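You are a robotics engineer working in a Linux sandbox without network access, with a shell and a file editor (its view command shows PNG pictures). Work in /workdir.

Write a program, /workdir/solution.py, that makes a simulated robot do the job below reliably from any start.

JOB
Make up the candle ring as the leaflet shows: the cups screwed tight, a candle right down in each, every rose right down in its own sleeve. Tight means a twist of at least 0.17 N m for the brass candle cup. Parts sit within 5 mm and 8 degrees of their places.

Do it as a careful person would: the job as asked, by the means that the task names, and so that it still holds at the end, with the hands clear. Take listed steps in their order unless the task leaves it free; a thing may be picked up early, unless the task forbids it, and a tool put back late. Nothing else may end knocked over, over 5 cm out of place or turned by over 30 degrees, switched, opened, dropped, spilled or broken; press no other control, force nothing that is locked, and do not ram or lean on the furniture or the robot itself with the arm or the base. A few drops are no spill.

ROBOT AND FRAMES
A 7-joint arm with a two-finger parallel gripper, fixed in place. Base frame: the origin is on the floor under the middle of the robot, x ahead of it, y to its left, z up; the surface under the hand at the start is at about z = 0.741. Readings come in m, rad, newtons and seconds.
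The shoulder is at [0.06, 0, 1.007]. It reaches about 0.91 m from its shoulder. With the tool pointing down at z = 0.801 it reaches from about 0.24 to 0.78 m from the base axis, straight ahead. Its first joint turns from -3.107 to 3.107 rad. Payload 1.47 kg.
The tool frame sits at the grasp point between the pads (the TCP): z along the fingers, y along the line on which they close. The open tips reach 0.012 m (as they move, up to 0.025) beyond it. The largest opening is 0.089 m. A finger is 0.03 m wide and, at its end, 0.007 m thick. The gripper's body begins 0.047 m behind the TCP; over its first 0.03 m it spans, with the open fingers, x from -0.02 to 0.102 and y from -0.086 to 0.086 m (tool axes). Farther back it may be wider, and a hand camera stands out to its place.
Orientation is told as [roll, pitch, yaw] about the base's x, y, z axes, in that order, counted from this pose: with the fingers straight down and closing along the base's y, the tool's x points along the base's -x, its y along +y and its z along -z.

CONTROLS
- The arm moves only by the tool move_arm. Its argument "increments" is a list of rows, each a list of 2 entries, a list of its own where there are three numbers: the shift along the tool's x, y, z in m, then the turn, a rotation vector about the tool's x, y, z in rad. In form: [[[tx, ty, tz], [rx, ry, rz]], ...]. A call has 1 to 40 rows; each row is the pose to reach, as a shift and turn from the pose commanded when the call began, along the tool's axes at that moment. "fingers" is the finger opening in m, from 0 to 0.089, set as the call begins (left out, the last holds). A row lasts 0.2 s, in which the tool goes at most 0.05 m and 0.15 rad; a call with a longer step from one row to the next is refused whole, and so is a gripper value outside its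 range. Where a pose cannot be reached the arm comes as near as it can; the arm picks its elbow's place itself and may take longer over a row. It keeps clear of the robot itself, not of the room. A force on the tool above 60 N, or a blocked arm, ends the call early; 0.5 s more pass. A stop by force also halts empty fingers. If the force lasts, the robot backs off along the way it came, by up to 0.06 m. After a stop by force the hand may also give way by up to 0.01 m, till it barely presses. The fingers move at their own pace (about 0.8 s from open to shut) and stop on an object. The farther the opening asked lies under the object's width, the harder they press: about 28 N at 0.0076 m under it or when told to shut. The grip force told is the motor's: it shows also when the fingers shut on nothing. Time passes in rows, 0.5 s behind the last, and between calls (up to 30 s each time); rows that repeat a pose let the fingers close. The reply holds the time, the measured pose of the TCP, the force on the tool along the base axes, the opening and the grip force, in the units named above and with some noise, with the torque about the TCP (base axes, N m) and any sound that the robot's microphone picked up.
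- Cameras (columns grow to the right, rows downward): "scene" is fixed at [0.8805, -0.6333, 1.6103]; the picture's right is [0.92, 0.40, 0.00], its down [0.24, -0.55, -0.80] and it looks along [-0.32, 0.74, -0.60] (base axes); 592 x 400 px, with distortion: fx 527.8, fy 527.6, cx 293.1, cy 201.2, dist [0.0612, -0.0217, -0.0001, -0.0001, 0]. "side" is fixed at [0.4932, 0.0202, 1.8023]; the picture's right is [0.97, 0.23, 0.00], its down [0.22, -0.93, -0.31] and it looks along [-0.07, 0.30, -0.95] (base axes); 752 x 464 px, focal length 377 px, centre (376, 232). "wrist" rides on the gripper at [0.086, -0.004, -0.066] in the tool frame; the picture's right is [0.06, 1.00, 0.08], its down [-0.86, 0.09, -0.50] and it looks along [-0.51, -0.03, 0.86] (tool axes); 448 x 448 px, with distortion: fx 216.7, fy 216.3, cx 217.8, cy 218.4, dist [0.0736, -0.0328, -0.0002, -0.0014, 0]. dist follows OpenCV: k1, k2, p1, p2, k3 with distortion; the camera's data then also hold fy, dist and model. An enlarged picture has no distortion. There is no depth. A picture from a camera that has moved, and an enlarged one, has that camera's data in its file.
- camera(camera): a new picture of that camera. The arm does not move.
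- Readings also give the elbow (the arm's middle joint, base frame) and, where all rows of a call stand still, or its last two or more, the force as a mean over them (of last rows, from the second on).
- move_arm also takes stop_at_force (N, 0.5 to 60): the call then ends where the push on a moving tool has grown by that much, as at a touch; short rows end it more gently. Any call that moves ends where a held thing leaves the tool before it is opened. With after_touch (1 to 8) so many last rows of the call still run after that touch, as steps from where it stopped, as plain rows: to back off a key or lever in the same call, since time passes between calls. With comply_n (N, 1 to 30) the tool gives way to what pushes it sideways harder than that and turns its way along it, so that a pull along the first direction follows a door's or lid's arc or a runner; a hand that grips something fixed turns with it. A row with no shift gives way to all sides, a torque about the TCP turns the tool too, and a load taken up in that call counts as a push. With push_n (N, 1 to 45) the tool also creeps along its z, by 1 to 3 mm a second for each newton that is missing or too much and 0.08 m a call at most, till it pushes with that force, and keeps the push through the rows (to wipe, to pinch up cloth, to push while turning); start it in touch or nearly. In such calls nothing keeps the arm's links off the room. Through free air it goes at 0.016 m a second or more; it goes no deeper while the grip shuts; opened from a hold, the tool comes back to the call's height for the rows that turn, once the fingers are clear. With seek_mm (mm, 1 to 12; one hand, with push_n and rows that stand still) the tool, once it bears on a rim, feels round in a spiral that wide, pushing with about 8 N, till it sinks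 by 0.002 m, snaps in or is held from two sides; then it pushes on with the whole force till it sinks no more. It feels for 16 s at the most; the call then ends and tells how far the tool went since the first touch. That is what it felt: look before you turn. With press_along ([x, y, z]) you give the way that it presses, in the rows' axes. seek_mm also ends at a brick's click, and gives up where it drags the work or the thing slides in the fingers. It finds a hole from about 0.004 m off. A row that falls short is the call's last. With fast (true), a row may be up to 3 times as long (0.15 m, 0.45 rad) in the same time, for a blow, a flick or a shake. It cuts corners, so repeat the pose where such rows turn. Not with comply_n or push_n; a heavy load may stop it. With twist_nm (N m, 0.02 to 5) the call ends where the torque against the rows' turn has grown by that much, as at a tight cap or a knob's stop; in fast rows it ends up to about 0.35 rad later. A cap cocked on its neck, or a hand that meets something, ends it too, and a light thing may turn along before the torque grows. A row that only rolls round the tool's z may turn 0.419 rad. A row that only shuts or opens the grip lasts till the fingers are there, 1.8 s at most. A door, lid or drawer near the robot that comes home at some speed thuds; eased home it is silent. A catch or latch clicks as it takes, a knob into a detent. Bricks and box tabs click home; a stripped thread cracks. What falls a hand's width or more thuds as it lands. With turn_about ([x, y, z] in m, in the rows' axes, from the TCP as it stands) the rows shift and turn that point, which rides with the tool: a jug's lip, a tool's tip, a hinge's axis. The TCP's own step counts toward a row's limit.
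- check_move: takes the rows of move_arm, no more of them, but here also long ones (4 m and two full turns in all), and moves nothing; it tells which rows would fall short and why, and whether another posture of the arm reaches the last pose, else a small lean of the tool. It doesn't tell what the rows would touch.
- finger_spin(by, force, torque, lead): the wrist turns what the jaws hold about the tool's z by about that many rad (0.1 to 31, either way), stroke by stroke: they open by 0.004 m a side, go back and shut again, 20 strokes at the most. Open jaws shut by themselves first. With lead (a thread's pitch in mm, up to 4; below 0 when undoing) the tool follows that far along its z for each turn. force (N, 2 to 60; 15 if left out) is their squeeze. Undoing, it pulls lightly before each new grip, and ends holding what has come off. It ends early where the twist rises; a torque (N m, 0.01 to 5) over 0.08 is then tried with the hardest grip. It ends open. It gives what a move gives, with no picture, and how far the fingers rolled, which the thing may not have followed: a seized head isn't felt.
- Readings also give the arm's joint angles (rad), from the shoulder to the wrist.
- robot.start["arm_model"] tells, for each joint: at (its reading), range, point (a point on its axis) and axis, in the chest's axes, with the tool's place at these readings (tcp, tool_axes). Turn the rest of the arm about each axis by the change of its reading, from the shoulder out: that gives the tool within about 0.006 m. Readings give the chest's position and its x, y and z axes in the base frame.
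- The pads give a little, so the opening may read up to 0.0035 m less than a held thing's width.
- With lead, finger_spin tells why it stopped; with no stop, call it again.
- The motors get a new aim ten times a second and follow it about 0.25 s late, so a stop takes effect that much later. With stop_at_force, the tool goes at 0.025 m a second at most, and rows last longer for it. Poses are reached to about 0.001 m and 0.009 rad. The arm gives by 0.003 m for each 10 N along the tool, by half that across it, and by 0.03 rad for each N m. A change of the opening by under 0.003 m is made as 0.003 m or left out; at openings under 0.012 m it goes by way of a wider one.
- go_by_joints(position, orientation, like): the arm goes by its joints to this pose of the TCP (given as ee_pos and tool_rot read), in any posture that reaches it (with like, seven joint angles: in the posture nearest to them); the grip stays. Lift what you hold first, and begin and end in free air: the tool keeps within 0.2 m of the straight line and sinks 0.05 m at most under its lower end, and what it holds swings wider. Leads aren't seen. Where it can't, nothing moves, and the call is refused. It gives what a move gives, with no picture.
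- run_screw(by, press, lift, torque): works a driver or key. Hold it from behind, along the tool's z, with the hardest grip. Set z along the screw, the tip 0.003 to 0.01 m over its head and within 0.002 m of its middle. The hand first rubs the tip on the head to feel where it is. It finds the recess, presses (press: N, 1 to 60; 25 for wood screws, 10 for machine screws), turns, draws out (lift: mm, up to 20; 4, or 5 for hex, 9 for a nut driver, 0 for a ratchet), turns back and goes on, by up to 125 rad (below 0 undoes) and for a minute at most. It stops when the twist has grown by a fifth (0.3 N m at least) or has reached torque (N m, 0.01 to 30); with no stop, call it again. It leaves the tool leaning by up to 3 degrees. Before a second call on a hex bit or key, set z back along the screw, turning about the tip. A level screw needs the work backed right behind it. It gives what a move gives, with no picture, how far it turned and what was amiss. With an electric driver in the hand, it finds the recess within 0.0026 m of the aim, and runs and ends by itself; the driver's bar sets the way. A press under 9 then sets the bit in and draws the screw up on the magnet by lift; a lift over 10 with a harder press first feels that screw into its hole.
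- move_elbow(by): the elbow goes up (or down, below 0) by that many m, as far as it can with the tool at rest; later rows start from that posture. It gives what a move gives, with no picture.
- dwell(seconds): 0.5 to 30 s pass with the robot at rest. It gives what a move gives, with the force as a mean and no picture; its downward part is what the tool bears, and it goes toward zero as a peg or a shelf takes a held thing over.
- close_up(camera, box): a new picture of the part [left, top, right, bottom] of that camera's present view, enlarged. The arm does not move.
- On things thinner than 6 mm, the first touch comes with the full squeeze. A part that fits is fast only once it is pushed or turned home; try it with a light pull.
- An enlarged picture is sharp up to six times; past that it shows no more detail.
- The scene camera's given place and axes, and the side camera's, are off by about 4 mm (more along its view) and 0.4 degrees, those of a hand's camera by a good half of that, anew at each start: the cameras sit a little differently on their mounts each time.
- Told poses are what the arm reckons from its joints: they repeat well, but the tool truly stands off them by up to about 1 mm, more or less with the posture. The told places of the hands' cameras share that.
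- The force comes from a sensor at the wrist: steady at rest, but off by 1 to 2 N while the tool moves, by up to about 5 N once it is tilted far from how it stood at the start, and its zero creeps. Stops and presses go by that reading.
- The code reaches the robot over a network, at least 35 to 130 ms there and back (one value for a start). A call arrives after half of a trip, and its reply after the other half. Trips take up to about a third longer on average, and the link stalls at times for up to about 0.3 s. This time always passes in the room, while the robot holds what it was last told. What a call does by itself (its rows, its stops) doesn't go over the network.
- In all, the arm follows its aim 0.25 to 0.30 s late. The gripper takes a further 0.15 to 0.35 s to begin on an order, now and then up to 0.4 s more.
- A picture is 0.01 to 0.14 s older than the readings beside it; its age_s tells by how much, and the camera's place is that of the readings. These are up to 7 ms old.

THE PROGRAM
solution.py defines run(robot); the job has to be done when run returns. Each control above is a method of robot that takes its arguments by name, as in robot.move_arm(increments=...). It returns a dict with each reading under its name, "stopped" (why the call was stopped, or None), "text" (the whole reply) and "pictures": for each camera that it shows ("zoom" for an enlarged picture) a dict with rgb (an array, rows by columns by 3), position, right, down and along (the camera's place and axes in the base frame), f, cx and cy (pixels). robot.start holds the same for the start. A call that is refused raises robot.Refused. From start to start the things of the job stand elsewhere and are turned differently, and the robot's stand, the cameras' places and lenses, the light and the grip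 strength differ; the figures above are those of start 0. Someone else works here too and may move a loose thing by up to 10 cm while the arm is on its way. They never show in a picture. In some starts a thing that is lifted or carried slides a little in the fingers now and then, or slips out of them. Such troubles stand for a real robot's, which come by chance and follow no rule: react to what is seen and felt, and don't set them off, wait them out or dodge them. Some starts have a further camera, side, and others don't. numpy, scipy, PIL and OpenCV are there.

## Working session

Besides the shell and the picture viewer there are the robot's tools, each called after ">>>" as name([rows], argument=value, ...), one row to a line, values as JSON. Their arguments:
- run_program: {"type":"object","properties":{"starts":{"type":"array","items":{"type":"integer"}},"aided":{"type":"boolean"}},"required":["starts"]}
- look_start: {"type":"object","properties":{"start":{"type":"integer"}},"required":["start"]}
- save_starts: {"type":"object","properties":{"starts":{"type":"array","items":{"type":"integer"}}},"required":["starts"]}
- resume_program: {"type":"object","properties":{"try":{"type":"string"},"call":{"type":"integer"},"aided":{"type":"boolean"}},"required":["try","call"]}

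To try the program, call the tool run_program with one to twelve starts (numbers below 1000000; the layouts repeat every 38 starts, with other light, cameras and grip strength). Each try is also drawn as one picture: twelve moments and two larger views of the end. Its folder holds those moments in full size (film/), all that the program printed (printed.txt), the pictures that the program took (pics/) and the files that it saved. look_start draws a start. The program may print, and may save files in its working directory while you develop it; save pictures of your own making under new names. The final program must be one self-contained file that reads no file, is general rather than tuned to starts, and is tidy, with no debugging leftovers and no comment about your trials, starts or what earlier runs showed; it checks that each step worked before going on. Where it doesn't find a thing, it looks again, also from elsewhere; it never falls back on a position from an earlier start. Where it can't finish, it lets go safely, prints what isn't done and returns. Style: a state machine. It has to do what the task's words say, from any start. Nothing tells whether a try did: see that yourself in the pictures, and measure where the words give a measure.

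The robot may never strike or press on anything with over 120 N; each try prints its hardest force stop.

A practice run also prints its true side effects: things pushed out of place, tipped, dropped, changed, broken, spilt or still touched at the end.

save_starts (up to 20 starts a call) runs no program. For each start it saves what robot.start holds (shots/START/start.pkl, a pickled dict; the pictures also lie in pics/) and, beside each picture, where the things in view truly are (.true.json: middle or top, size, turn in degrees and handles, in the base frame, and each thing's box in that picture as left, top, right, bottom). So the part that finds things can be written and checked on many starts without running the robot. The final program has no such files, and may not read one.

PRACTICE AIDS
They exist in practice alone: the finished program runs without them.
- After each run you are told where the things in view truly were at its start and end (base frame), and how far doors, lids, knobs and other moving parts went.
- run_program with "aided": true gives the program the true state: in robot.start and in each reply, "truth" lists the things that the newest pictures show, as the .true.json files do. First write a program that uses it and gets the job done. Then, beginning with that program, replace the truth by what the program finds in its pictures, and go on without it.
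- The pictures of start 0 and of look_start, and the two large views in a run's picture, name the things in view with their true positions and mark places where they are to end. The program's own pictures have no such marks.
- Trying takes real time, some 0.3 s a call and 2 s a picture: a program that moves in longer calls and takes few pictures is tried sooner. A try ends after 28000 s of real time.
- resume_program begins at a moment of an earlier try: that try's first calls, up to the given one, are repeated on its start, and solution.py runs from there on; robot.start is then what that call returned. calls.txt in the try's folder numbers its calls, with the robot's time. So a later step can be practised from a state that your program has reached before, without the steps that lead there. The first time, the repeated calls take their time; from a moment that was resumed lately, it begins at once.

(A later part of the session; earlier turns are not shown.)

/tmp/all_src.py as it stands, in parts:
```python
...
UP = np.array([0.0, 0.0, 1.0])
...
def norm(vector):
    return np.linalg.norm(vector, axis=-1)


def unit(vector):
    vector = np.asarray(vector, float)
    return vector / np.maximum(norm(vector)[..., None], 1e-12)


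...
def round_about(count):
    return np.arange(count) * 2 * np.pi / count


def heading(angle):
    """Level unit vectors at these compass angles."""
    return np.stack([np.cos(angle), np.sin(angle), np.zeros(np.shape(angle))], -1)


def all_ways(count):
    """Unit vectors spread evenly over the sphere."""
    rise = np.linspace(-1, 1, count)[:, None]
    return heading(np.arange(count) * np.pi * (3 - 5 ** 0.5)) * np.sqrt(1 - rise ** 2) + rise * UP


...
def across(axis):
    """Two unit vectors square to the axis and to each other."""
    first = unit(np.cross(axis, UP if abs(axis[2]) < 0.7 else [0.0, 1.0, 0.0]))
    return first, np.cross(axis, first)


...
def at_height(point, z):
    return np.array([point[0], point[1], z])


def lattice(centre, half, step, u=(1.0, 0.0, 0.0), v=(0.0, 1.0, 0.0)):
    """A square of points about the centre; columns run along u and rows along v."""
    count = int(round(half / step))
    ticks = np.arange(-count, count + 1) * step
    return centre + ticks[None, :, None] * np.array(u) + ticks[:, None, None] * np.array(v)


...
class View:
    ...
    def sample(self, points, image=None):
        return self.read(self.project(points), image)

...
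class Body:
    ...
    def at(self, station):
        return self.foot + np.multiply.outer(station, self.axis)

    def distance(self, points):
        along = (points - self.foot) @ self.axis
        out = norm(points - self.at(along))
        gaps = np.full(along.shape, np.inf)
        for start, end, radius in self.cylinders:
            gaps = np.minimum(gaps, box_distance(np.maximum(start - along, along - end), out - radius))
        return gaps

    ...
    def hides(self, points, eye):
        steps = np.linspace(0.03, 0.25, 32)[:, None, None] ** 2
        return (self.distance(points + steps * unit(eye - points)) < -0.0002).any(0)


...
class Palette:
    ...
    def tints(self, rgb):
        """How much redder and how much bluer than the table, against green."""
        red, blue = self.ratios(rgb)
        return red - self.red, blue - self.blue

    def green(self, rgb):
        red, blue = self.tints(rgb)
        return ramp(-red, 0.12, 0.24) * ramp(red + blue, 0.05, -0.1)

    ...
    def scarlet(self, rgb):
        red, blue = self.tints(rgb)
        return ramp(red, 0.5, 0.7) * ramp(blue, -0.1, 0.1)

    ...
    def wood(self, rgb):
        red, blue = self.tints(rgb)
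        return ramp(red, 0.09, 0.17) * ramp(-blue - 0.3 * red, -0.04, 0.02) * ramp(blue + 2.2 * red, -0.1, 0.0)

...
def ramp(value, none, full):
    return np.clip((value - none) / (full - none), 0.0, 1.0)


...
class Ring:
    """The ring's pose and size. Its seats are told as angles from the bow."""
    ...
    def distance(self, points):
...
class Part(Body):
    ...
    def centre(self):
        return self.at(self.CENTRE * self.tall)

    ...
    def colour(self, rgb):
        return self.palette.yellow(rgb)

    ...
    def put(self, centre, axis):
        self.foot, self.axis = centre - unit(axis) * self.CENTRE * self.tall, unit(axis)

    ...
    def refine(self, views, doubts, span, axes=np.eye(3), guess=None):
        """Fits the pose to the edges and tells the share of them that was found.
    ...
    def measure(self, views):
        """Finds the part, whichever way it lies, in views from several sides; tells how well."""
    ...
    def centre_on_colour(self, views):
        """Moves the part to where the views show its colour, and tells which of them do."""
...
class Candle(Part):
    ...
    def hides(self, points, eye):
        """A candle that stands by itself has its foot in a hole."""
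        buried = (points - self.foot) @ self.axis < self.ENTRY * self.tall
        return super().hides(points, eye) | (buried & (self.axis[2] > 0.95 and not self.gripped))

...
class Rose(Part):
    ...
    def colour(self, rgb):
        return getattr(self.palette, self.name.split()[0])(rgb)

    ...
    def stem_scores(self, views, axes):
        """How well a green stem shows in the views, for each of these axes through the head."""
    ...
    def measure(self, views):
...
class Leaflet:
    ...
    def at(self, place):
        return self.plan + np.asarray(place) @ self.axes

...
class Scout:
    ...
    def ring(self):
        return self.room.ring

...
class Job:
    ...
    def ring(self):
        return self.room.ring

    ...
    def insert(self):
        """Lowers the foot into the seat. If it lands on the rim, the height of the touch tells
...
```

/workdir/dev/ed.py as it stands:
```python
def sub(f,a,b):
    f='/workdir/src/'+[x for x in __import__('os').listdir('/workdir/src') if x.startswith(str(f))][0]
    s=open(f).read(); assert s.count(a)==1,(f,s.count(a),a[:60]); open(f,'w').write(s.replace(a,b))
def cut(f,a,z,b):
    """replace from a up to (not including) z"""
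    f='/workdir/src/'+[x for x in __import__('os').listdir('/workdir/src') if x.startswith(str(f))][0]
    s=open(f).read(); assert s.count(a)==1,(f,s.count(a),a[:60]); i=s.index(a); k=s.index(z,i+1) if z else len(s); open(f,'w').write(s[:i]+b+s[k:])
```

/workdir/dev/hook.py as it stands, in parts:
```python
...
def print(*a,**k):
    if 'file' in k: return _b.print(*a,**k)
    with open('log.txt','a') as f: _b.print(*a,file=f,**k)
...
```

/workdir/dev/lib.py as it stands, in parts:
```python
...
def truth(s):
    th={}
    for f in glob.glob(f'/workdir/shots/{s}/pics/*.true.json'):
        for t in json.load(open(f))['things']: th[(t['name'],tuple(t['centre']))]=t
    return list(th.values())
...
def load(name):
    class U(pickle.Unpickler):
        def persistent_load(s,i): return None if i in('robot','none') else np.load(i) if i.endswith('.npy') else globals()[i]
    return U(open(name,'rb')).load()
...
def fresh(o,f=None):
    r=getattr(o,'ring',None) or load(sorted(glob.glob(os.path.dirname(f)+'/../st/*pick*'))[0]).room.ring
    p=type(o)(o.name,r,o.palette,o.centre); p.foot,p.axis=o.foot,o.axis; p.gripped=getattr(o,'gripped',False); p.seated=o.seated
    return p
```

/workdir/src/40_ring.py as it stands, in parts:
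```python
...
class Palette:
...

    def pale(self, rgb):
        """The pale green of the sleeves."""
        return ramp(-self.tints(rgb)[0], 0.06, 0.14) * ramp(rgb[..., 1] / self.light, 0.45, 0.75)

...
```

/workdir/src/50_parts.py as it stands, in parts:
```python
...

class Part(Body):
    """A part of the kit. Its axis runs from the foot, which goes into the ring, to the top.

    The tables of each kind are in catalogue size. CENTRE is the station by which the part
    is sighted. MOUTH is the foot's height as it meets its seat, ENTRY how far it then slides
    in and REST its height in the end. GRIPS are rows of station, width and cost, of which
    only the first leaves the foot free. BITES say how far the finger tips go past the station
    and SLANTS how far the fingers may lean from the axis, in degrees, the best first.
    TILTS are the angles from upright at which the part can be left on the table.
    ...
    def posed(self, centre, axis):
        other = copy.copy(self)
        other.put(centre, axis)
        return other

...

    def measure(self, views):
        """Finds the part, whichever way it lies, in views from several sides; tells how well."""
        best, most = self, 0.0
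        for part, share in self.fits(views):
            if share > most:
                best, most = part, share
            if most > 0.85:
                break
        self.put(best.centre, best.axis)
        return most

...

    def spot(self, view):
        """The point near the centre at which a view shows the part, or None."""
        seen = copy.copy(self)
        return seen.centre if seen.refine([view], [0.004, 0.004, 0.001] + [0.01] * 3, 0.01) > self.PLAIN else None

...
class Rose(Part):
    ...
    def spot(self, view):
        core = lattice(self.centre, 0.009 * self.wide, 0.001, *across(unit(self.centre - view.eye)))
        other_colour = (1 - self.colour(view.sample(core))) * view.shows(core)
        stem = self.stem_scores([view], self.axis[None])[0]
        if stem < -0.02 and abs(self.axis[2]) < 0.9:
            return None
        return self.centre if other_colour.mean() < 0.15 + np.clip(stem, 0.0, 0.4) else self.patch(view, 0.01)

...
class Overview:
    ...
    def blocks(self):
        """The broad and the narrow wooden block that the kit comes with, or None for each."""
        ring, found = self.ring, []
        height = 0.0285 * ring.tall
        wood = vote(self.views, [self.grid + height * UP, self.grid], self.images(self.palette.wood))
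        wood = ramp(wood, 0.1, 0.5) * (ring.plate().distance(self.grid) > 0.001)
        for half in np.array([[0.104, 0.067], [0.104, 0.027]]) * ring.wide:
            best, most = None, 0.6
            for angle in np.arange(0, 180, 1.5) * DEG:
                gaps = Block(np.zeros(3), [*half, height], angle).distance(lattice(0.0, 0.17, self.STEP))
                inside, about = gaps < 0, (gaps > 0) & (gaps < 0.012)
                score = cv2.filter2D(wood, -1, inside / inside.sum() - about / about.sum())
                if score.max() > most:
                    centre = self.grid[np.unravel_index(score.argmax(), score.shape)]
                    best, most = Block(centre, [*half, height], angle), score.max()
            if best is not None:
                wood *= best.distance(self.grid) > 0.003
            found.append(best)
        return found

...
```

```bash
cd /workdir && du -sh runs; cat > /tmp/v2.py <<'E'
import sys; sys.path.insert(0,'/workdir/dev')
from lib import *
import re
T=[]
rows=[]
for f in sorted(glob.glob('runs/02[5-7]*/w/*_measure_*rose.pkl')):
    if 'in_hand' in f: continue
    o,a,k=load(f); o=fresh(o); views=a[0]
    run=f.split('/')[1]; n=int(os.path.basename(f)[:4])
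    tr=[np.array(m[1].split(),float) for l in open(f'runs/{run}/truth.txt') if (m:=re.match(r'\d+ '+o.name+r' pick \[(.*?)\]',l))]
    vs=o.centre_on_colour(views)
    d=min(norm(t-o.centre) for t in tr) if tr else 9
    fills=[];sc=[]
    for view in views:
        step, radius = 0.0007, 0.0186 * o.wide
        grid = lattice(o.centre, 1.6 * radius, step, *across(unit(o.centre - view.eye)))
        rgb=view.sample(grid); c=o.colour(rgb); r=norm(grid-o.centre)/radius
        fills.append(c[r<0.75].mean()); sc.append((o.palette.scarlet(rgb)*c)[r<1].sum()/(c[r<1].sum()+1))
    up=o.stem_scores(views,UP[None])[0]
    p=fresh(load(f)[0]); sh=p.measure(views)
    print(run[4:],n,o.name[:4],'T' if d<0.028 else 'F',len(vs),'h%.0f'%((o.centre[2]-o.ring.table)/o.tall*1000),np.round(fills,1),'sc%.1f'%np.mean(sc),'up%.2f'%up,'sh%.2f'%sh,'az%.2f'%p.axis[2])
E
python /tmp/v2.py > /tmp/o.txt; wc -l /tmp/o.txt; awk '!($4=="T" && $5==3 && / sh(1.00|0.9)/ && / az(1.00|0.99)/)' /tmp/o.txt
```

```text
53G	runs
140 /tmp/o.txt
start0 128 yell T 3 h21 [0.8 0.9 1. ] sc0.0 up-0.12 sh0.97 az0.03
start0 134 yell T 3 h21 [0.9 1.  1. ] sc0.0 up-0.12 sh0.98 az0.01
start0 140 pink T 3 h22 [0.8 0.8 1. ] sc0.0 up-0.10 sh1.00 az-0.00
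start0 146 pink T 3 h22 [0.9 0.7 0.9] sc0.0 up-0.25 sh1.00 az-0.00
start0 152 purp T 3 h18 [1. 1. 1.] sc0.0 up-0.13 sh1.00 az0.00
start0 158 purp T 3 h20 [1. 1. 1.] sc0.0 up-0.12 sh1.00 az0.00
start0 500 pink T 3 h21 [1.  0.8 1. ] sc0.0 up-0.11 sh1.00 az-0.00
start0 594 pink T 3 h20 [1.  0.7 0.9] sc0.0 up-0.15 sh1.00 az-0.00
start2 121 yell T 2 h53 [1. 1.] sc0.0 up0.26 sh1.00 az1.00
start2 146 purp T 3 h22 [0.9 0.8 1. ] sc0.0 up-0.06 sh0.94 az0.37
start2 541 purp T 3 h23 [0.9 0.9 0.9] sc0.0 up-0.10 sh0.87 az0.40
start2 597 purp T 3 h22 [0.9 0.9 0.9] sc0.0 up-0.09 sh0.94 az0.36
start2 654 purp T 3 h23 [0.9 0.8 0.9] sc0.0 up0.01 sh0.97 az0.35
start2 710 purp T 3 h22 [0.8 0.9 1. ] sc0.0 up-0.10 sh0.97 az0.37
start2 767 purp T 3 h23 [0.9 0.9 0.9] sc0.0 up-0.20 sh0.99 az0.36
start2 823 purp T 3 h22 [0.8 1.  0.9] sc0.0 up-0.11 sh0.96 az0.37
start2 879 purp T 3 h22 [0.9 0.9 0.9] sc0.0 up-0.10 sh0.96 az0.36
start2 935 purp T 3 h22 [0.8 0.9 1. ] sc0.0 up-0.17 sh0.97 az0.35
start3 133 yell T 3 h23 [0.8 0.8 0.9] sc0.0 up-0.10 sh1.00 az0.00
start3 141 yell T 3 h22 [0.9 1.  0.8] sc0.0 up-0.12 sh0.90 az0.00
start3 147 pink T 3 h21 [1.  0.8 1. ] sc0.4 up-0.12 sh1.00 az0.00
start3 153 pink T 3 h23 [0.7 0.9 1. ] sc0.6 up-0.13 sh1.00 az0.01
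start3 159 purp T 3 h22 [1.  0.9 0.8] sc0.0 up-0.12 sh1.00 az0.02
start3 166 purp T 3 h24 [0.7 0.9 1. ] sc0.0 up-0.15 sh1.00 az0.02
start3 521 purp T 3 h22 [1.  0.9 1. ] sc0.0 up-0.14 sh0.90 az0.33
start4 116 yell T 3 h18 [1.  0.9 0.9] sc0.0 up-0.13 sh0.77 az0.05
start4 137 yell T 3 h15 [1. 1. 1.] sc0.0 up-0.13 sh0.75 az0.01
start4 143 pink T 3 h19 [1.  1.  0.8] sc0.2 up-0.13 sh0.92 az0.03
start4 149 pink T 3 h52 [1. 1. 1.] sc0.4 up-0.23 sh0.63 az0.99
start4 157 purp T 3 h18 [1.  0.8 1. ] sc0.0 up-0.13 sh0.91 az0.01
start4 164 purp T 3 h17 [0.9 1.  1. ] sc0.0 up-0.13 sh0.92 az0.01
start4 524 pink T 3 h20 [0.9 1.  0.9] sc0.2 up-0.14 sh0.80 az0.05
start4 656 yell T 3 h20 [0.9 1.  1. ] sc0.0 up0.04 sh0.96 az0.32
start4 758 yell T 3 h18 [1.  0.9 0.8] sc0.0 up-0.13 sh1.00 az-0.00
start5 148 purp T 3 h55 [1. 1. 1.] sc0.0 up0.24 sh0.69 az1.00
start6 145 purp T 2 h53 [1. 1.] sc0.0 up0.42 sh1.00 az1.00
start6 149 purp T 2 h55 [1. 1.] sc0.0 up0.28 sh1.00 az1.00
start2 149 purp T 3 h22 [0.9 0.8 0.9] sc0.0 up-0.09 sh0.87 az0.38
start2 598 purp T 3 h23 [1.  0.9 0.8] sc0.0 up-0.17 sh0.97 az0.37
start4 105 yell T 3 h17 [0.9 1.  0.8] sc0.0 up-0.14 sh0.87 az0.03
start4 139 yell T 3 h14 [1. 1. 1.] sc0.0 up-0.13 sh0.60 az-0.00
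start4 145 pink T 3 h18 [1.  1.  0.8] sc0.4 up-0.13 sh0.94 az0.02
start4 151 pink T 3 h50 [1. 1. 1.] sc0.4 up0.09 sh0.61 az0.99
start4 159 purp T 3 h17 [1.  0.8 1. ] sc0.0 up-0.15 sh0.97 az0.00
start4 165 purp T 3 h16 [1.  0.9 1. ] sc0.0 up-0.13 sh0.92 az0.00
start4 524 pink T 3 h18 [1.  0.8 1. ] sc0.1 up-0.13 sh0.99 az0.00
start8 128 yell T 3 h48 [0.9 1.  1. ] sc0.0 up0.17 sh0.72 az1.00
start8 138 pink T 2 h51 [1. 1.] sc0.4 up0.49 sh0.93 az1.00
start8 150 purp T 3 h49 [1. 1. 1.] sc0.0 up0.12 sh0.68 az1.00
start1 127 yell T 3 h54 [1. 1. 1.] sc0.0 up0.05 sh0.81 az1.00
start1 139 pink T 3 h54 [1. 1. 1.] sc0.7 up0.17 sh0.76 az1.00
start1 145 pink T 3 h55 [1. 1. 1.] sc0.7 up0.40 sh0.89 az1.00
start1 151 purp T 3 h55 [1. 1. 1.] sc0.0 up0.31 sh0.76 az1.00
start1 157 purp T 3 h55 [1. 1. 1.] sc0.0 up0.30 sh0.89 az1.00
start10 135 yell T 3 h17 [0.8 1.  1. ] sc0.0 up-0.13 sh0.95 az0.00
start10 141 yell T 3 h17 [0.9 0.7 0.9] sc0.0 up-0.23 sh1.00 az0.00
start10 148 pink T 3 h20 [1.  0.9 0.7] sc0.1 up-0.03 sh1.00 az0.01
start10 154 pink T 3 h18 [1.  0.8 1. ] sc0.1 up-0.14 sh1.00 az0.00
start10 160 purp T 3 h20 [1.  1.  0.8] sc0.0 up-0.14 sh1.00 az0.02
start10 166 purp T 3 h19 [1.  0.7 1. ] sc0.0 up-0.16 sh0.98 az0.04
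start10 560 yell T 3 h15 [1. 1. 1.] sc0.0 up-0.12 sh1.00 az-0.00
start10 686 purp T 0 h35 [0. 0. 0.] sc0.0 up-0.12 sh0.00 az1.00
start10 736 purp T 3 h20 [0.9 0.7 1. ] sc0.0 up-0.18 sh1.00 az0.02
start10 799 purp T 3 h20 [1.  0.9 0.8] sc0.0 up0.12 sh1.00 az0.02
start11 139 yell T 3 h22 [1. 1. 1.] sc0.0 up-0.13 sh1.00 az-0.00
start11 145 yell T 3 h22 [1. 1. 1.] sc0.0 up-0.12 sh1.00 az0.00
start11 151 pink T 3 h22 [1.  1.  0.9] sc0.2 up-0.13 sh0.89 az0.02
start11 155 pink T 2 h22 [1.  0.8] sc0.1 up-0.14 sh1.00 az0.00
start11 164 purp T 3 h21 [1.  0.8 1. ] sc0.0 up-0.12 sh0.94 az0.00
start11 168 purp T 2 h24 [0.9 1. ] sc0.0 up-0.16 sh0.87 az0.10
start11 533 pink T 3 h22 [1. 1. 1.] sc0.3 up-0.12 sh1.00 az0.00
start11 741 purp T 2 h16 [1.  0.6 0.3] sc0.0 up-0.12 sh0.91 az-0.82
start11 810 purp T 3 h23 [1. 1. 1.] sc0.0 up-0.11 sh1.00 az-0.00
start11 907 purp T 3 h21 [1. 1. 1.] sc0.0 up-0.13 sh1.00 az-0.00
start12 135 yell T 2 h54 [1. 1.] sc0.0 up0.05 sh0.45 az0.99
start12 142 yell F 0 h46 [0.3 0.3 0.3] sc0.0 up-0.10 sh0.00 az1.00
start12 148 yell F 0 h53 [0.4 0.4 0.4] sc0.0 up-0.08 sh0.00 az1.00
start12 155 yell F 0 h46 [0.4 0.4 0.4] sc0.0 up-0.10 sh0.00 az1.00
start12 178 purp T 2 h53 [1. 1.] sc0.0 up0.21 sh0.98 az1.00
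start12 617 yell T 2 h53 [1. 1.] sc0.0 up0.07 sh0.90 az1.00
start12 676 yell T 2 h53 [1. 1.] sc0.0 up0.08 sh0.88 az1.00
start12 733 yell T 2 h53 [1. 1.] sc0.0 up0.00 sh0.79 az1.00
start13 103 yell T 3 h51 [1. 1. 1.] sc0.0 up-0.05 sh0.00 az1.00
start13 109 yell T 3 h52 [1. 1. 1.] sc0.0 up0.02 sh0.00 az1.00
start13 143 pink T 3 h52 [1. 1. 1.] sc0.4 up0.02 sh0.00 az1.00
start13 149 pink F 2 h25 [0.7 0.8 0. ] sc0.8 up-0.10 sh0.70 az-0.98
start13 562 yell T 3 h52 [1. 1. 1.] sc0.0 up0.03 sh0.00 az1.00
start13 568 yell T 3 h52 [1. 1. 1.] sc0.0 up0.07 sh0.66 az1.00
start13 682 yell T 3 h52 [1. 1. 1.] sc0.0 up0.01 sh0.77 az1.00
start9 114 yell T 3 h58 [1. 1. 1.] sc0.0 up-0.11 sh0.00 az1.00
start9 133 yell T 2 h52 [1. 1.] sc0.0 up0.49 sh1.00 az1.00
start9 139 yell F 0 h48 [0.4 0.4 0.4] sc0.0 up-0.09 sh0.00 az1.00
start9 148 yell F 0 h48 [0.2 0.4 0.4] sc0.0 up-0.13 sh0.00 az1.00
start9 570 yell T 3 h59 [1.  1.  0.9] sc0.0 up-0.06 sh0.00 az1.00
start9 619 yell T 3 h58 [1. 1. 1.] sc0.0 up-0.06 sh0.00 az1.00
start9 669 yell T 3 h59 [1. 1. 1.] sc0.0 up-0.11 sh0.00 az1.00
start9 719 yell T 3 h58 [1. 1. 1.] sc0.0 up-0.07 sh0.00 az1.00
start9 768 yell T 3 h59 [1. 1. 1.] sc0.0 up-0.05 sh0.00 az1.00
start9 818 yell T 3 h59 [1. 1. 1.] sc0.0 up-0.09 sh0.00 az1.00
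start9 868 yell T 3 h59 [1. 1. 1.] sc0.0 up-0.07 sh0.00 az1.00
```

```bash
cd /workdir && du -sh runs/027_start13/* | sort -h | tail -4; rm -rf runs/01[6-9]*/{st,big*} runs/02[0-5]*/{st,big*}; df -h /workdir | tail -1; cat > /tmp/v3.py <<'E'
import sys; sys.path.insert(0,'/workdir/dev')
from lib import *
import collections
R=collections.defaultdict(list)
for f in sorted(glob.glob('runs/02[5-7]*/w/*_measure_*rose.pkl')):
    if 'in_hand' in f: continue
    o,a,k=load(f); o=fresh(o); views=a[0]; run=f.split('/')[1]
    sh=o.measure(views)
    if sh<0.5:
        if not o.centre_on_colour(views): continue
        o.put(o.centre,UP); sh=o.refine(views,[0.0015]*3+[0.02]*3,0.003); print(f[5:],round(sh,2))
    if sh>0.7:
        for v in views:
            pts=o.at(np.linspace(0.003,0.02,10)); 
            ok=~o.hides(pts+0.004*unit(v.eye-pts),v.eye)
            if ok.sum()<5: continue
            c=np.median(v.sample(pts[ok][None])[0],0); R[run].append([*c,*o.palette.tints(c),o.palette.green(c),o.palette.red,o.palette.blue,o.palette.light])
for r,L in R.items():
    L=np.array(L); print(r,len(L),np.median(L,0).round(2),'red',np.percentile(L[:,3],[5,95]).round(2),'r+b',np.percentile(L[:,3]+L[:,4],[5,95]).round(2))
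E
python /tmp/v3.py
```

```text
9.3M	runs/027_start13/big96825243.npy
67M	runs/027_start13/pics
899M	runs/027_start13/w
2.2G	runs/027_start13/st
/dev/vda        252G   42G   40G  51% /
027_start12/w/0135_measure_yellowrose.pkl 1.0
027_start13/w/0103_measure_yellowrose.pkl 0.57
027_start13/w/0109_measure_yellowrose.pkl 1.0
027_start13/w/0143_measure_pinkrose.pkl 0.93
027_start13/w/0562_measure_yellowrose.pkl 1.0
027_start9/w/0114_measure_yellowrose.pkl 0.44
027_start9/w/0570_measure_yellowrose.pkl 0.37
027_start9/w/0619_measure_yellowrose.pkl 0.33
027_start9/w/0669_measure_yellowrose.pkl 0.32
027_start9/w/0719_measure_yellowrose.pkl 0.38
027_start9/w/0768_measure_yellowrose.pkl 0.32
027_start9/w/0818_measure_yellowrose.pkl 0.41
027_start9/w/0868_measure_yellowrose.pkl 0.37
025_start0 21 [ 80.65  98.44  54.12  -0.27  -0.3    1.     0.08  -0.22 167.98] red [-0.31 -0.23] r+b [-0.65 -0.45]
025_start2 41 [ 67.77  80.37  44.25  -0.22  -0.29   0.84   0.07  -0.28 204.54] red [-0.26 -0.14] r+b [-0.57 -0.34]
025_start3 21 [ 73.37  94.22  41.55  -0.33  -0.35   1.     0.12  -0.38 164.84] red [-0.38  0.03] r+b [-0.86 -0.25]
025_start4 23 [ 80.73  87.69  47.35  -0.26  -0.28   1.     0.18  -0.26 156.73] red [-0.31 -0.18] r+b [-0.73 -0.33]
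025_start5 15 [ 46.61  48.96  23.79  -0.23  -0.34   0.95   0.16  -0.29 119.1 ] red [-0.3  -0.13] r+b [-0.62 -0.37]
025_start6 16 [ 59.05  61.42  33.51  -0.23  -0.28   0.88   0.17  -0.26 140.41] red [-0.27 -0.15] r+b [-0.56 -0.35]
026_start2 21 [ 63.73  75.85  38.07  -0.22  -0.31   0.81   0.07  -0.28 205.81] red [-0.27 -0.13] r+b [-0.61 -0.38]
026_start4 14 [ 68.81  75.89  39.24  -0.27  -0.37   1.     0.17  -0.27 155.91] red [-0.31 -0.19] r+b [-0.71 -0.41]
026_start7 16 [ 58.65  68.15  30.63  -0.24  -0.36   0.96   0.12  -0.34 173.95] red [-0.29 -0.13] r+b [-0.66 -0.44]
026_start8 14 [ 33.74  35.25  15.68  -0.19  -0.4    0.56   0.15  -0.25 125.22] red [-0.28  0.04] r+b [-0.69 -0.28]
027_start1 17 [ 41.94  46.12  17.51  -0.25  -0.41   1.     0.16  -0.38 125.61] red [-0.3  -0.02] r+b [-0.84 -0.25]
027_start10 27 [ 78.77  86.5   52.06  -0.28  -0.29   1.     0.2   -0.22 138.88] red [-0.33 -0.21] r+b [-0.66 -0.29]
027_start11 25 [ 75.    90.87  47.47  -0.28  -0.36   1.     0.12  -0.21 136.15] red [-0.33 -0.25] r+b [-0.77 -0.4 ]
027_start12 21 [ 52.86  55.86  24.42  -0.19  -0.39   0.62   0.15  -0.31 161.39] red [-0.26 -0.07] r+b [-0.67 -0.31]
027_start13 22 [ 44.75  44.09  25.94  -0.16  -0.3    0.31   0.17  -0.16 131.89] red [-0.23 -0.1 ] r+b [-0.6  -0.34]
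027_start9 14 [ 54.98  58.34  28.61  -0.24  -0.4    0.99   0.2   -0.21 149.07] red [-0.29 -0.14] r+b [-0.71 -0.49]
```

```bash
cd /workdir && sed -n 80,175p src/40_ring.py; grep -n "\.green" src/*.py
```

```text
    step = 0.004
    grid = lattice(view.on_level(view.middle, level), 0.55, step)
    table = table_colour(view, grid[len(grid) // 2, len(grid) // 2])
    rgb, shown = view.sample(grid), view.shows(grid)
    green = Palette(table).green(rgb) * shown
    dark = (rgb[..., 0] < 0.72 * table[0]) * shown * (1 - green)
    radii = np.arange(0.07, 0.17, 0.008) / step
    scores = np.array([band_mean(np.sqrt(band_mean(green, 0, 0.2 * r).clip(0)), 0.9 * r, 1.1 * r)
                       * band_mean(dark, 0, 0.6 * r) ** 3 for r in radii])
    return [(grid[cell], radii[scores[:, cell[0], cell[1]].argmax()] * step)
            for cell in peaks(scores.max(0), 25, 0.2, 2)]


class Ring:
    """The ring's pose and size. Its seats are told as angles from the bow."""

    SLEEVES = np.array([20, 100, 140, 220, 260, 340]) * DEG
    STUDS = np.array([60, 180, 300]) * DEG
    RADIUS = 0.099
    HEIGHT = 0.072

    def __init__(self, centre, radius, bow):
        self.centre, self.radius, self.bow = np.array(centre, float), radius, bow
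        self.tall = 1.0

    @property
    def wide(self):
        """The kit's widths, like its heights (tall), as a share of the catalogue's."""
        return self.radius / self.RADIUS

    @property
    def table(self):
        return self.centre[2] - self.HEIGHT * self.tall

    def seat(self, angle, height=HEIGHT):
        """The point of a seat's axis at this catalogue height over the table."""
        return (self.centre + self.radius * heading(self.bow + angle)
                + UP * (height - self.HEIGHT) * self.tall)

    def plate(self):
        top, radius = 0.0096 * self.tall, 0.1319 * self.wide
        return Body(at_height(self.centre, self.table), UP, [0.0, top, radius], [top, radius])

    def distance(self, points):
        out = np.abs(norm((points - self.centre)[..., :2]) - 0.098 * self.wide)
        vine = box_distance(out - 0.026 * self.wide + 0.015, points[..., 2] - self.table - 0.053 * self.tall + 0.015)
        posts = [Body(self.seat(angle, 0.0), UP, [0.0, top * self.tall, radius * self.wide])
                 for angles, top, radius in ((self.SLEEVES, 0.072, 0.0085), (self.STUDS, 0.066, 0.004))
                 for angle in angles]
        return np.min([vine - 0.015] + [body.distance(points) for body in posts + [self.plate()]], 0)


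def find_ring(view, palette, centre, radius):
    """The ring by its sleeves and its bow, taken to lie at the level of the centre."""
    step = radius / 130
    grid = lattice(centre, 1.7 * radius, step)
    rgb = cv2.GaussianBlur(view.sample(grid), (0, 0), 1.0)
    red, _ = palette.tints(rgb)
    pale = rgb[..., 1] * ramp(-red, 0.04, 0.12)
    score = np.zeros(pale.shape, np.float32)
    for reach in (6.0, 7.0, 8.2):
        shifts = np.round(reach * heading(round_about(12))[:, :2]).astype(int)
        rim = np.sort([np.roll(pale, shift, (0, 1)) for shift in shifts], 0)[1]
        score = np.maximum(score, rim - band_mean(rgb[..., 1], 0, 2))
    spots = np.array([grid[cell][:2] @ [1, 1j] for cell in peaks(score, 12, 12, 12)])
    pattern = np.exp(1j * Ring.SLEEVES)
    best, most = None, 3
    for (a, b), (i, j) in itertools.product(itertools.permutations(spots, 2), ((0, 2), (1, 3), (0, 3))):
        size = (b - a) / (pattern[j] - pattern[i])
        middle = a - size * pattern[i]
        misses = np.abs(middle + size * pattern[:, None] - spots).min(1) / abs(size)
        count = np.sum(1 - misses[misses < 0.05])
        if count > most and 0.75 < abs(size) / radius < 1.3 and abs(middle - centre[:2] @ [1, 1j]) < radius / 2:
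            best, most = Ring([middle.real, middle.imag, centre[2]], abs(size), np.angle(size)), count
    if best is None:
        return None
    scarlet = palette.scarlet(rgb)
    sides = best.bow + round_about(3)
    ribbon = [scarlet[norm(grid - best.centre - 1.15 * best.radius * heading(side)) < 0.4 * best.radius].sum()
              for side in sides]
    best.bow = sides[np.argmax(ribbon)]
    return best if max(ribbon) > 40 + 2 * np.median(ribbon) else None


def spot_sleeve(view, palette, point, wide, span):
    """The mouth of a sleeve, a pale green flange about a dark hole, near this point."""
    step = max(0.00015, span / 40)
    hole, flange = 0.0031 * wide / step, 0.0085 * wide / step
    grid = lattice(point, span + 0.011 * wide, step)
    rgb = view.sample(grid)
    light = np.log(rgb[..., 1] + 10)
    score = (band_mean(light, hole, 1.7 * hole) - band_mean(light, 0, hole)).clip(max=0.3)
    score += band_mean(rgb[..., 1], hole, flange) / 60
    spot = grid[np.unravel_index(np.argmax(score * (norm(grid - point) < span)), score.shape)]
    mouth = lambda shift: Body(spot + [*shift, 0], UP, [], np.outer([hole, flange], [0, step]))
    shift, share = fit_edges([view], mouth, np.full(2, 0.002), 0.001)
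src/40_ring.py:84:    green = Palette(table).green(rgb) * shown
src/50_parts.py:268:        return np.dstack([super().image(view), np.float32(0.4 * self.palette.green(view.rgb))])
src/50_parts.py:283:            green = cv2.GaussianBlur(np.float32(self.palette.green(view.rgb)), (0, 0),
```

```bash
cd /workdir && cat src/80_planner.py src/60_room.py
```

```text
# ---------------------------------------------------------------- choosing grips

class Hold:
    """A way for a part to sit between the fingers: its centre and axis in the tool frame."""

    ROLLS = round_about(24)

    def __init__(self, part, station, width, bite, slant, cost):
        self.part, self.width, self.slant, self.cost = part, width, slant, cost
        self.axis = -np.array([np.sin(slant), 0.0, np.cos(slant)])
        aside = -np.clip(np.sin(2 * slant), -0.8, 0.8) * (part.BITES[0] - bite)
        pinch = np.array([aside, 0.0, finger_reach(width) - bite * min(part.tall, 1.0)])
        self.centre = pinch + self.axis * (part.CENTRE - station) * part.tall

    def held(self, place, tool):
        """The part as it stands when the tool has this pose."""
        return self.part.posed(place + tool @ self.centre, tool @ self.axis)

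    def note(self, part, place, tool):
        self.centre, self.axis = (part.centre - place) @ tool, part.axis @ tool

    def hull(self):
        part, spokes = self.part.posed(self.centre, self.axis), heading(round_about(8))[:, :2] @ across(self.axis)
        return np.vstack([part.at(station) + radius * spokes for start, end, radius in part.cylinders
                          for station in np.linspace(start, end, 3)])

    def fits(self, lens):
        """Whether the shut hand touches the part with its pads alone."""
        balls = hand_balls(self.width + 0.002, lens)
        return np.all(self.part.posed(self.centre, self.axis).distance(balls[:, :3]) > balls[:, 3] + 0.0003)

    def poses(self, centre, axis):
        """The tool's poses, all round the part's axis, that put the part at this pose."""
        def frame(along, side):
            return np.stack(np.broadcast_arrays(along, side, np.cross(along, side)), -1)

        own = frame(self.axis, unit([0.0, 1.0, 0.0] - self.axis * self.axis[1]))
        tools = frame(axis, heading(self.ROLLS)[:, :2] @ across(axis)) @ own.T
        return centre - tools @ self.centre, tools


Stance = namedtuple("Stance", "cost hold place tool posture opening")


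class Planner:
    """Chooses how the hand takes a part and how it puts it down."""

    def __init__(self, arm):
        self.arm, self.room = arm, arm.room
        self.shunned = []

    def holds(self, part, anyhow=False):
        """The holds that serve to seat a part, or all that serve to move it."""
        slants, price = (range(-180, 180, 10), 0.0) if anyhow else (part.SLANTS, part.SLANT_COST)
        grips, bites = (part.GRIPS, (*part.BITES, 0.001)) if anyhow else (part.GRIPS[:1], part.BITES)
        holds = [Hold(part, station, width * part.wide, bite, slant * DEG,
                      cost + 0.3 * shallow + price * abs(slant - slants[0]))
                 for station, width, cost in grips for shallow, bite in enumerate(bites) for slant in slants]
        return [hold for hold in holds if hold.fits(self.arm.lens[0])]

    def stances(self, holds, pose):
        """The free and reachable stances of the hand about a part in this pose, the best first."""
        arm, found = self.arm, []
        if not holds:
            return found
        places, tools = map(np.concatenate, zip(*(hold.poses(pose.centre, pose.axis) for hold in holds)))
        owners = np.repeat(holds, len(Hold.ROLLS))
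        above = tools[:, 2, 2] < -0.4
        places, tools, owners = places[above], tools[above], owners[above]
        if not above.any():
            return found
        postures, reached = arm.chain.solve(places, tools)
        reached &= arm.chain.solve(places + HOVER * UP, tools, postures)[1]
        dislike = 0.4 * arm.effort(postures) + ramp(postures[:, 3], 0.9, 0.5) + ramp(np.abs(postures[:, 6]), 2.7, 3.1)
        dislike += 2.0 * ramp(between(tools[:, :, 2], -UP), 30 * DEG, 66 * DEG) ** 2
        sight = np.linspace(pose.foot, places + tools @ arm.lens[0], 8) + 0.6 * HOVER * UP
        dislike += ramp(self.room.distance(sight, [holds[0].part]).min(0), 0.005, -0.005)
        for failed in self.shunned:
            alike = ramp(between(tools[:, :, 0], failed.tool[:, 0]), 1.0, 0.0)
            dislike += 2.0 * alike * (norm(places - failed.place) < 0.04)
        for hold in holds:
            own = np.flatnonzero(reached & (owners == hold))
            if len(own) == 0:
                continue
            low = arm.gaps(postures[own], hold.width, [hold.part])[1]
            least = 0.0 if hold is arm.load else 0.002
            for play, extra in ((0.02, 0.0), (0.009, 0.4), (0.005, 1.2)):
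                gaps, floors = arm.gaps(postures[own], hold.width + play, [hold.part])
                costs = hold.cost + extra + 2.5 * ramp(gaps, 0.014, 0.0) ** 2 + dislike[own]
                free = (gaps > least / 2) & (np.minimum(floors, low) > least)
                found += [Stance(cost, hold, places[k], tools[k], postures[k], hold.width + play)
                          for k, cost in zip(own[free], costs[free])]
        return sorted(found, key=lambda stance: stance.cost)

    def for_both(self, holds, part, goal):
        """The stances for taking a part whose holds also serve to put it at the goal's pose."""
        takes = self.stances(holds, part)
        puts = self.stances(list({take.hold: None for take in takes}), goal)
        later = {put.hold: put.cost - put.hold.cost for put in reversed(puts)}
        takes = [take._replace(cost=take.cost + later[take.hold]) for take in takes if take.hold in later]
        return sorted(takes, key=lambda take: take.cost)

    def parkings(self, part):
        """Poses on the bare table from which a part is easy to take, the best first."""
        room, shoulder = self.room, self.arm.chain.shoulder
        spots = np.reshape([at_height(spot, room.floor + 0.02) for spot in room.spots], (-1, 3))
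        space = room.distance(spots, [part])
        costs = ramp(space, 0.12, 0.03) + 3 * np.abs(norm((spots - shoulder)[:, :2]) - 0.48) + norm(spots - part.centre)
        chosen = []
        for index in np.argsort(costs):
            if space[index] > 0.035 and len(chosen) < 3 and all(norm(spots[index] - spot) > 0.08 for spot in chosen):
                chosen.append(spots[index])
        for tilt, spot in itertools.product(np.array(part.TILTS) * DEG, chosen):
            poses = [part.laid(spot, np.cos(tilt) * UP + np.sin(tilt) * way) for way in heading(round_about(8 if tilt else 1))]
            yield from sorted(poses, key=lambda pose: min([s.cost for s in self.stances(self.holds(part), pose)], default=np.inf))

    def shoves(self, part):
        """Stances beside a hemmed-in part from which the fingers can push it into the open, the best first."""
        found, middle = [], np.mean(self.room.tabletop, 0)
        for way, rise in itertools.product(heading(round_about(12)), (0.0, 0.5)):
            behind = part.centre - np.outer(np.arange(0.0, 0.15, 0.002), way)
            start = behind[np.argmax(part.distance(behind) > 0.026)] + rise * part.GRIPS[0][1] / 2 * UP
            ahead = part.centre + np.outer([0.02, 0.04, 0.055], way)
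            cost = 3 * ramp(self.room.distance(ahead, [part]), 0.05, 0.0).sum() + 20 * norm(ahead[-1] - middle) + rise
            found += [stance._replace(cost=stance.cost + cost)
                      for stance in self.stances([Hold(part, part.CENTRE, 0.0, 0.0, 0.0, 0.0)], part.posed(start, UP))]
        return sorted(found, key=lambda stance: stance.cost)

    def detour(self, part):
        """Stances for taking an awkwardly lying part and a handier pose for it, or None."""
        holds = list({take.hold: None for take in self.stances(self.holds(part, True), part)})
        for pose in self.parkings(part) if holds else ():
            stances = self.for_both(holds, part, pose)
            if stances:
                return stances, pose
        return None


# ---------------------------------------------------------------- the room

def fine_detail(view):
    """A view's local contrast at half size, with a fourth channel that is 1 where it is valid."""
    logs = np.log(cv2.pyrDown(np.float32(view.rgb)) + 15)
    valid = cv2.erode(view.unmasked[::2, ::2] * (logs.max(2) > 2.8), disc(2))
    return np.dstack([np.tanh(6 * (logs - cv2.GaussianBlur(logs, (0, 0), 2.0))), np.float32(valid)])


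def edge_points(view, others, table):
    """The edges of a view that stand above the table, found by sweeping a level plane through the others."""
    own, details = fine_detail(view), [fine_detail(other) for other in others]
    size = len(own)
    corners = view.middle + np.array([[-50, -50], [50, -50], [50, 50], [-50, 50]])
    nearness = np.arange(0.7, 10.0, 0.06)
    costs = np.empty((len(nearness), size, size), np.float32)
    for index, near in enumerate(nearness):
        plane = view.on_level(corners, view.eye[2] - 1 / near)
        total, count = 0.15, 0.5
        for other, detail in zip(others, details):
            warp = cv2.getPerspectiveTransform(np.float32(other.project(plane) / 2), np.float32(corners / 2))
            warped = cv2.warpPerspective(detail, warp, (size, size))
            unlike = cv2.blur(cv2.transform(cv2.absdiff(warped, own), np.array([[1, 1, 1, 0]]) / 3), (5, 5))
            total, count = total + np.minimum(unlike, 0.45) * warped[..., 3], count + warped[..., 3]
        costs[index] = total / count
    grey = cv2.pyrDown(view.rgb)
    rows, columns = np.nonzero((cv2.Canny(grey, 25, 50) > 0) * own[..., 3])
    costs = costs[:, rows, columns]
    best = costs.argmin(0)
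    rival = np.where(np.abs(np.arange(len(nearness))[:, None] - best) > 4, costs, 1.0).min(0)
    heights = view.eye[2] - 1 / nearness - table
    flat = costs[np.argsort(np.abs(heights))[:3]].min(0)
    sure = (costs.min(0) < np.minimum(0.8 * rival, 0.6 * flat)) & (heights[best] > 0.025)
    rays = view.ray(2 * np.column_stack([columns, rows])[sure])
    return view.eye - rays / rays[:, 2:] / nearness[best[sure], None]


def point_cloud(views, table):
    """The edge points on which several views agree."""
    clouds = [edge_points(view, sorted(views, key=lambda other: norm(other.eye - view.eye))[1:5], table)
              for view in views]
    points = np.vstack(clouds)
    votes = sum(np.isfinite(cKDTree(cloud).query(points, distance_upper_bound=0.008)[0]) for cloud in clouds)
    return crowded(points[votes >= 2])


def crowded(points):
    return points[cKDTree(points).query_ball_point(points, 0.02, return_length=True) >= 8]


def seen_through(view, palette, points):
    """Which of the points lie where a view shows nothing but the bare table."""
    blank = np.uint8(palette.bare(view.rgb)) * (cv2.Canny(view.rgb, 25, 50) == 0) * view.unmasked
    return ndimage.map_coordinates(cv2.erode(blank, disc(12)), view.project(points).T[::-1], order=0) > 0


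class Block:
    """An upright box, turned by an angle."""

    def __init__(self, centre, half, angle=0.0):
        self.centre, self.half, self.axes = np.array(centre), np.array(half), turn(UP * angle)

    def distance(self, points):
        return box_distance(*np.moveaxis(np.abs((points - self.centre) @ self.axes) - self.half, -1, 0))


class Room:
    """What the arm has to keep off. Until the table has been surveyed, the floor is set high."""

    CELL = 0.01

    def __init__(self, floor):
        self.floor = floor
        self.fixtures = [Block([0.0, 0.045, 0.37], [0.17, 0.175, 0.37]),
                         Body([-0.11, 0.175, 0.0], UP, [0.0, 1.6, 0.025])]
        self.ring, self.blocks, self.parts = None, [], []
        self.corner, self.field = None, None
        self.tabletop, self.spots = [], []

    def move_ring(self, shift, angle=0.0):
        """Moves the ring with its parts. A change of height holds for all that stands on the table."""
        ring, rise = self.ring, shift * UP
        for part in self.parts:
            carried = ring.centre + shift + turn(UP * angle) @ (part.centre - ring.centre)
            part.put(carried if part.seated else part.centre + rise, part.axis)
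        ring.centre, ring.bow = ring.centre + shift, ring.bow + angle
        self.floor = ring.table

    def set_clutter(self, points):
        """Takes these points for the tops of things that stand on the table."""
        self.corner = np.array([-0.5, -1.0, self.floor])
        cells = np.int32(np.round((points - self.corner) / self.CELL))
        tops = np.zeros((170, 220), np.float32)
        cells = cells[np.all((cells[:, :2] >= 0) & (cells[:, :2] < tops.shape), 1)]
        np.maximum.at(tops, tuple(cells[:, :2].T), cells[:, 2] + 1)
        filled = np.arange(65) < cv2.morphologyEx(tops, cv2.MORPH_CLOSE, disc(4))[..., None]
        self.field = np.float32(ndimage.distance_transform_edt(~filled) - 1.0) * self.CELL

    def distance(self, points, ignore=()):
        """How far the points are from the nearest thing, the floor and the ignored aside."""
        gaps = np.min([fixture.distance(points) for fixture in self.fixtures], 0)
        if self.field is not None:
            cells = np.moveaxis((points - self.corner) / self.CELL, -1, 0)
            gaps = np.minimum(gaps, ndimage.map_coordinates(self.field, cells, order=1, mode="nearest"))
        for things, reach in ((self.parts, 0.15), (self.blocks + [self.ring], 0.25)):
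            for thing in things:
                if thing is not None and thing not in ignore:
                    near = norm(points - thing.centre) < reach
                    gaps[near] = np.minimum(gaps[near], thing.distance(points[near]))
        return gaps
```

```bash
cd /workdir && cat dev/ed.py; python - <<'E'
import sys; sys.path.insert(0,'dev')
from ed import *
sub('40','''    def pale(self, rgb):''','''    def stem(self, rgb):
        """The green of a rose's stem, even in the shade."""
        red, blue = self.tints(rgb)
        return ramp(-2 * red - blue, 0.3, 0.6) * ramp(-red, 0.03, 0.12)

    def pale(self, rgb):''')
sub('40','''    def seat(self, angle, height=HEIGHT):''','''    @property
    def knot(self):
        return at_height(self.centre + 1.25 * self.radius * heading(self.bow), self.table + 0.028 * self.tall)

    def seat(self, angle, height=HEIGHT):''')
sub('50','0.4 * self.palette.green(view.rgb)','0.4 * self.palette.stem(view.rgb)')
sub('50','np.float32(self.palette.green(view.rgb))','np.float32(self.palette.stem(view.rgb))')
cut('50','''    def measure(self, views):
        views = self.centre_on_colour(views)''','''    def spot(self, view):
        core''','''    def in_hole(self, views):
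        """Whether the head sits just over a sleeve or over wood, as it does with the stem in a hole."""
        lifts = self.centre - self.ring.seat(Ring.SLEEVES, self.REST + self.CENTRE)
        if np.any((norm(lifts[:, :2]) < 0.008) & (lifts[:, 2] > -0.005)):
            return True
        hole = at_height(self.centre, self.ring.table + BLOCK_HEIGHT * self.tall)
        about = hole + 0.008 * heading(round_about(12))[None]
        return (abs(self.centre[2] - hole[2] - 0.028 * self.tall) < 0.008
                and any(self.palette.wood(view.sample(about)).mean() > 0.3 for view in views))

    def fits(self, views):
        """Yields fitted poses with their shares: along the stem as it shows, or upright in a hole."""
        views = self.centre_on_colour(views)
        if not views or norm(self.centre - self.ring.knot) < 0.018:
            return
        axes = all_ways(6000)
        feet = self.centre[2] - axes[:, 2] * self.CENTRE * self.tall - self.ring.table
        unsupported = ramp(-feet, 0.003, 0.008) + ramp(feet, 0.003, 0.008) * ramp(axes[:, 2], 0.5, 0.8)
        scores = self.stem_scores(views, axes) - 0.06 * unsupported
        if scores.max() > 0.04 and self.ring.distance(self.posed(self.centre, UP).at(0.02)) > -0.002:
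            rose = self.posed(self.centre, axes[scores.argmax()])
            yield rose, rose.refine(views, [0.0015] * 3 + [0.1] * 3, 0.003)
        if self.in_hole(views):
            yield self.posed(self.centre, UP), 0.7

''')
sub('50','''class Part(Body):''','''BLOCK_HEIGHT = 0.0285  # of the two wooden blocks that the kit comes with


class Part(Body):''')
sub('50','height = 0.0285 * ring.tall','height = BLOCK_HEIGHT * ring.tall')
sub('50','"""The broad and the narrow wooden block that the kit comes with, or None for each."""','"""The broad and the narrow wooden block, or None for each."""')
E
grep -n "def spot" -B6 -A3 src/50_parts.py | tail -14
```

```text
def sub(f,a,b):
    f='/workdir/src/'+[x for x in __import__('os').listdir('/workdir/src') if x.startswith(str(f))][0]
    s=open(f).read(); assert s.count(a)==1,(f,s.count(a),a[:60]); open(f,'w').write(s.replace(a,b))
def cut(f,a,z,b):
    """replace from a up to (not including) z"""
    f='/workdir/src/'+[x for x in __import__('os').listdir('/workdir/src') if x.startswith(str(f))][0]
    s=open(f).read(); assert s.count(a)==1,(f,s.count(a),a[:60]); i=s.index(a); k=s.index(z,i+1) if z else len(s); open(f,'w').write(s[:i]+b+s[k:])
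120-        """The point near the centre at which a view shows the part, or None."""
121-        seen = copy.copy(self)
122-        return seen.centre if seen.refine([view], [0.004, 0.004, 0.001] + [0.01] * 3, 0.01) > self.PLAIN else None
--
313-        if scores.max() > 0.04 and self.ring.distance(self.posed(self.centre, UP).at(0.02)) > -0.002:
314-            rose = self.posed(self.centre, axes[scores.argmax()])
315-            yield rose, rose.refine(views, [0.0015] * 3 + [0.1] * 3, 0.003)
316-        if self.in_hole(views):
317-            yield self.posed(self.centre, UP), 0.7
318-
319:    def spot(self, view):
320-        core = lattice(self.centre, 0.009 * self.wide, 0.001, *across(unit(self.centre - view.eye)))
321-        other_colour = (1 - self.colour(view.sample(core))) * view.shows(core)
322-        stem = self.stem_scores([view], self.axis[None])[0]
```

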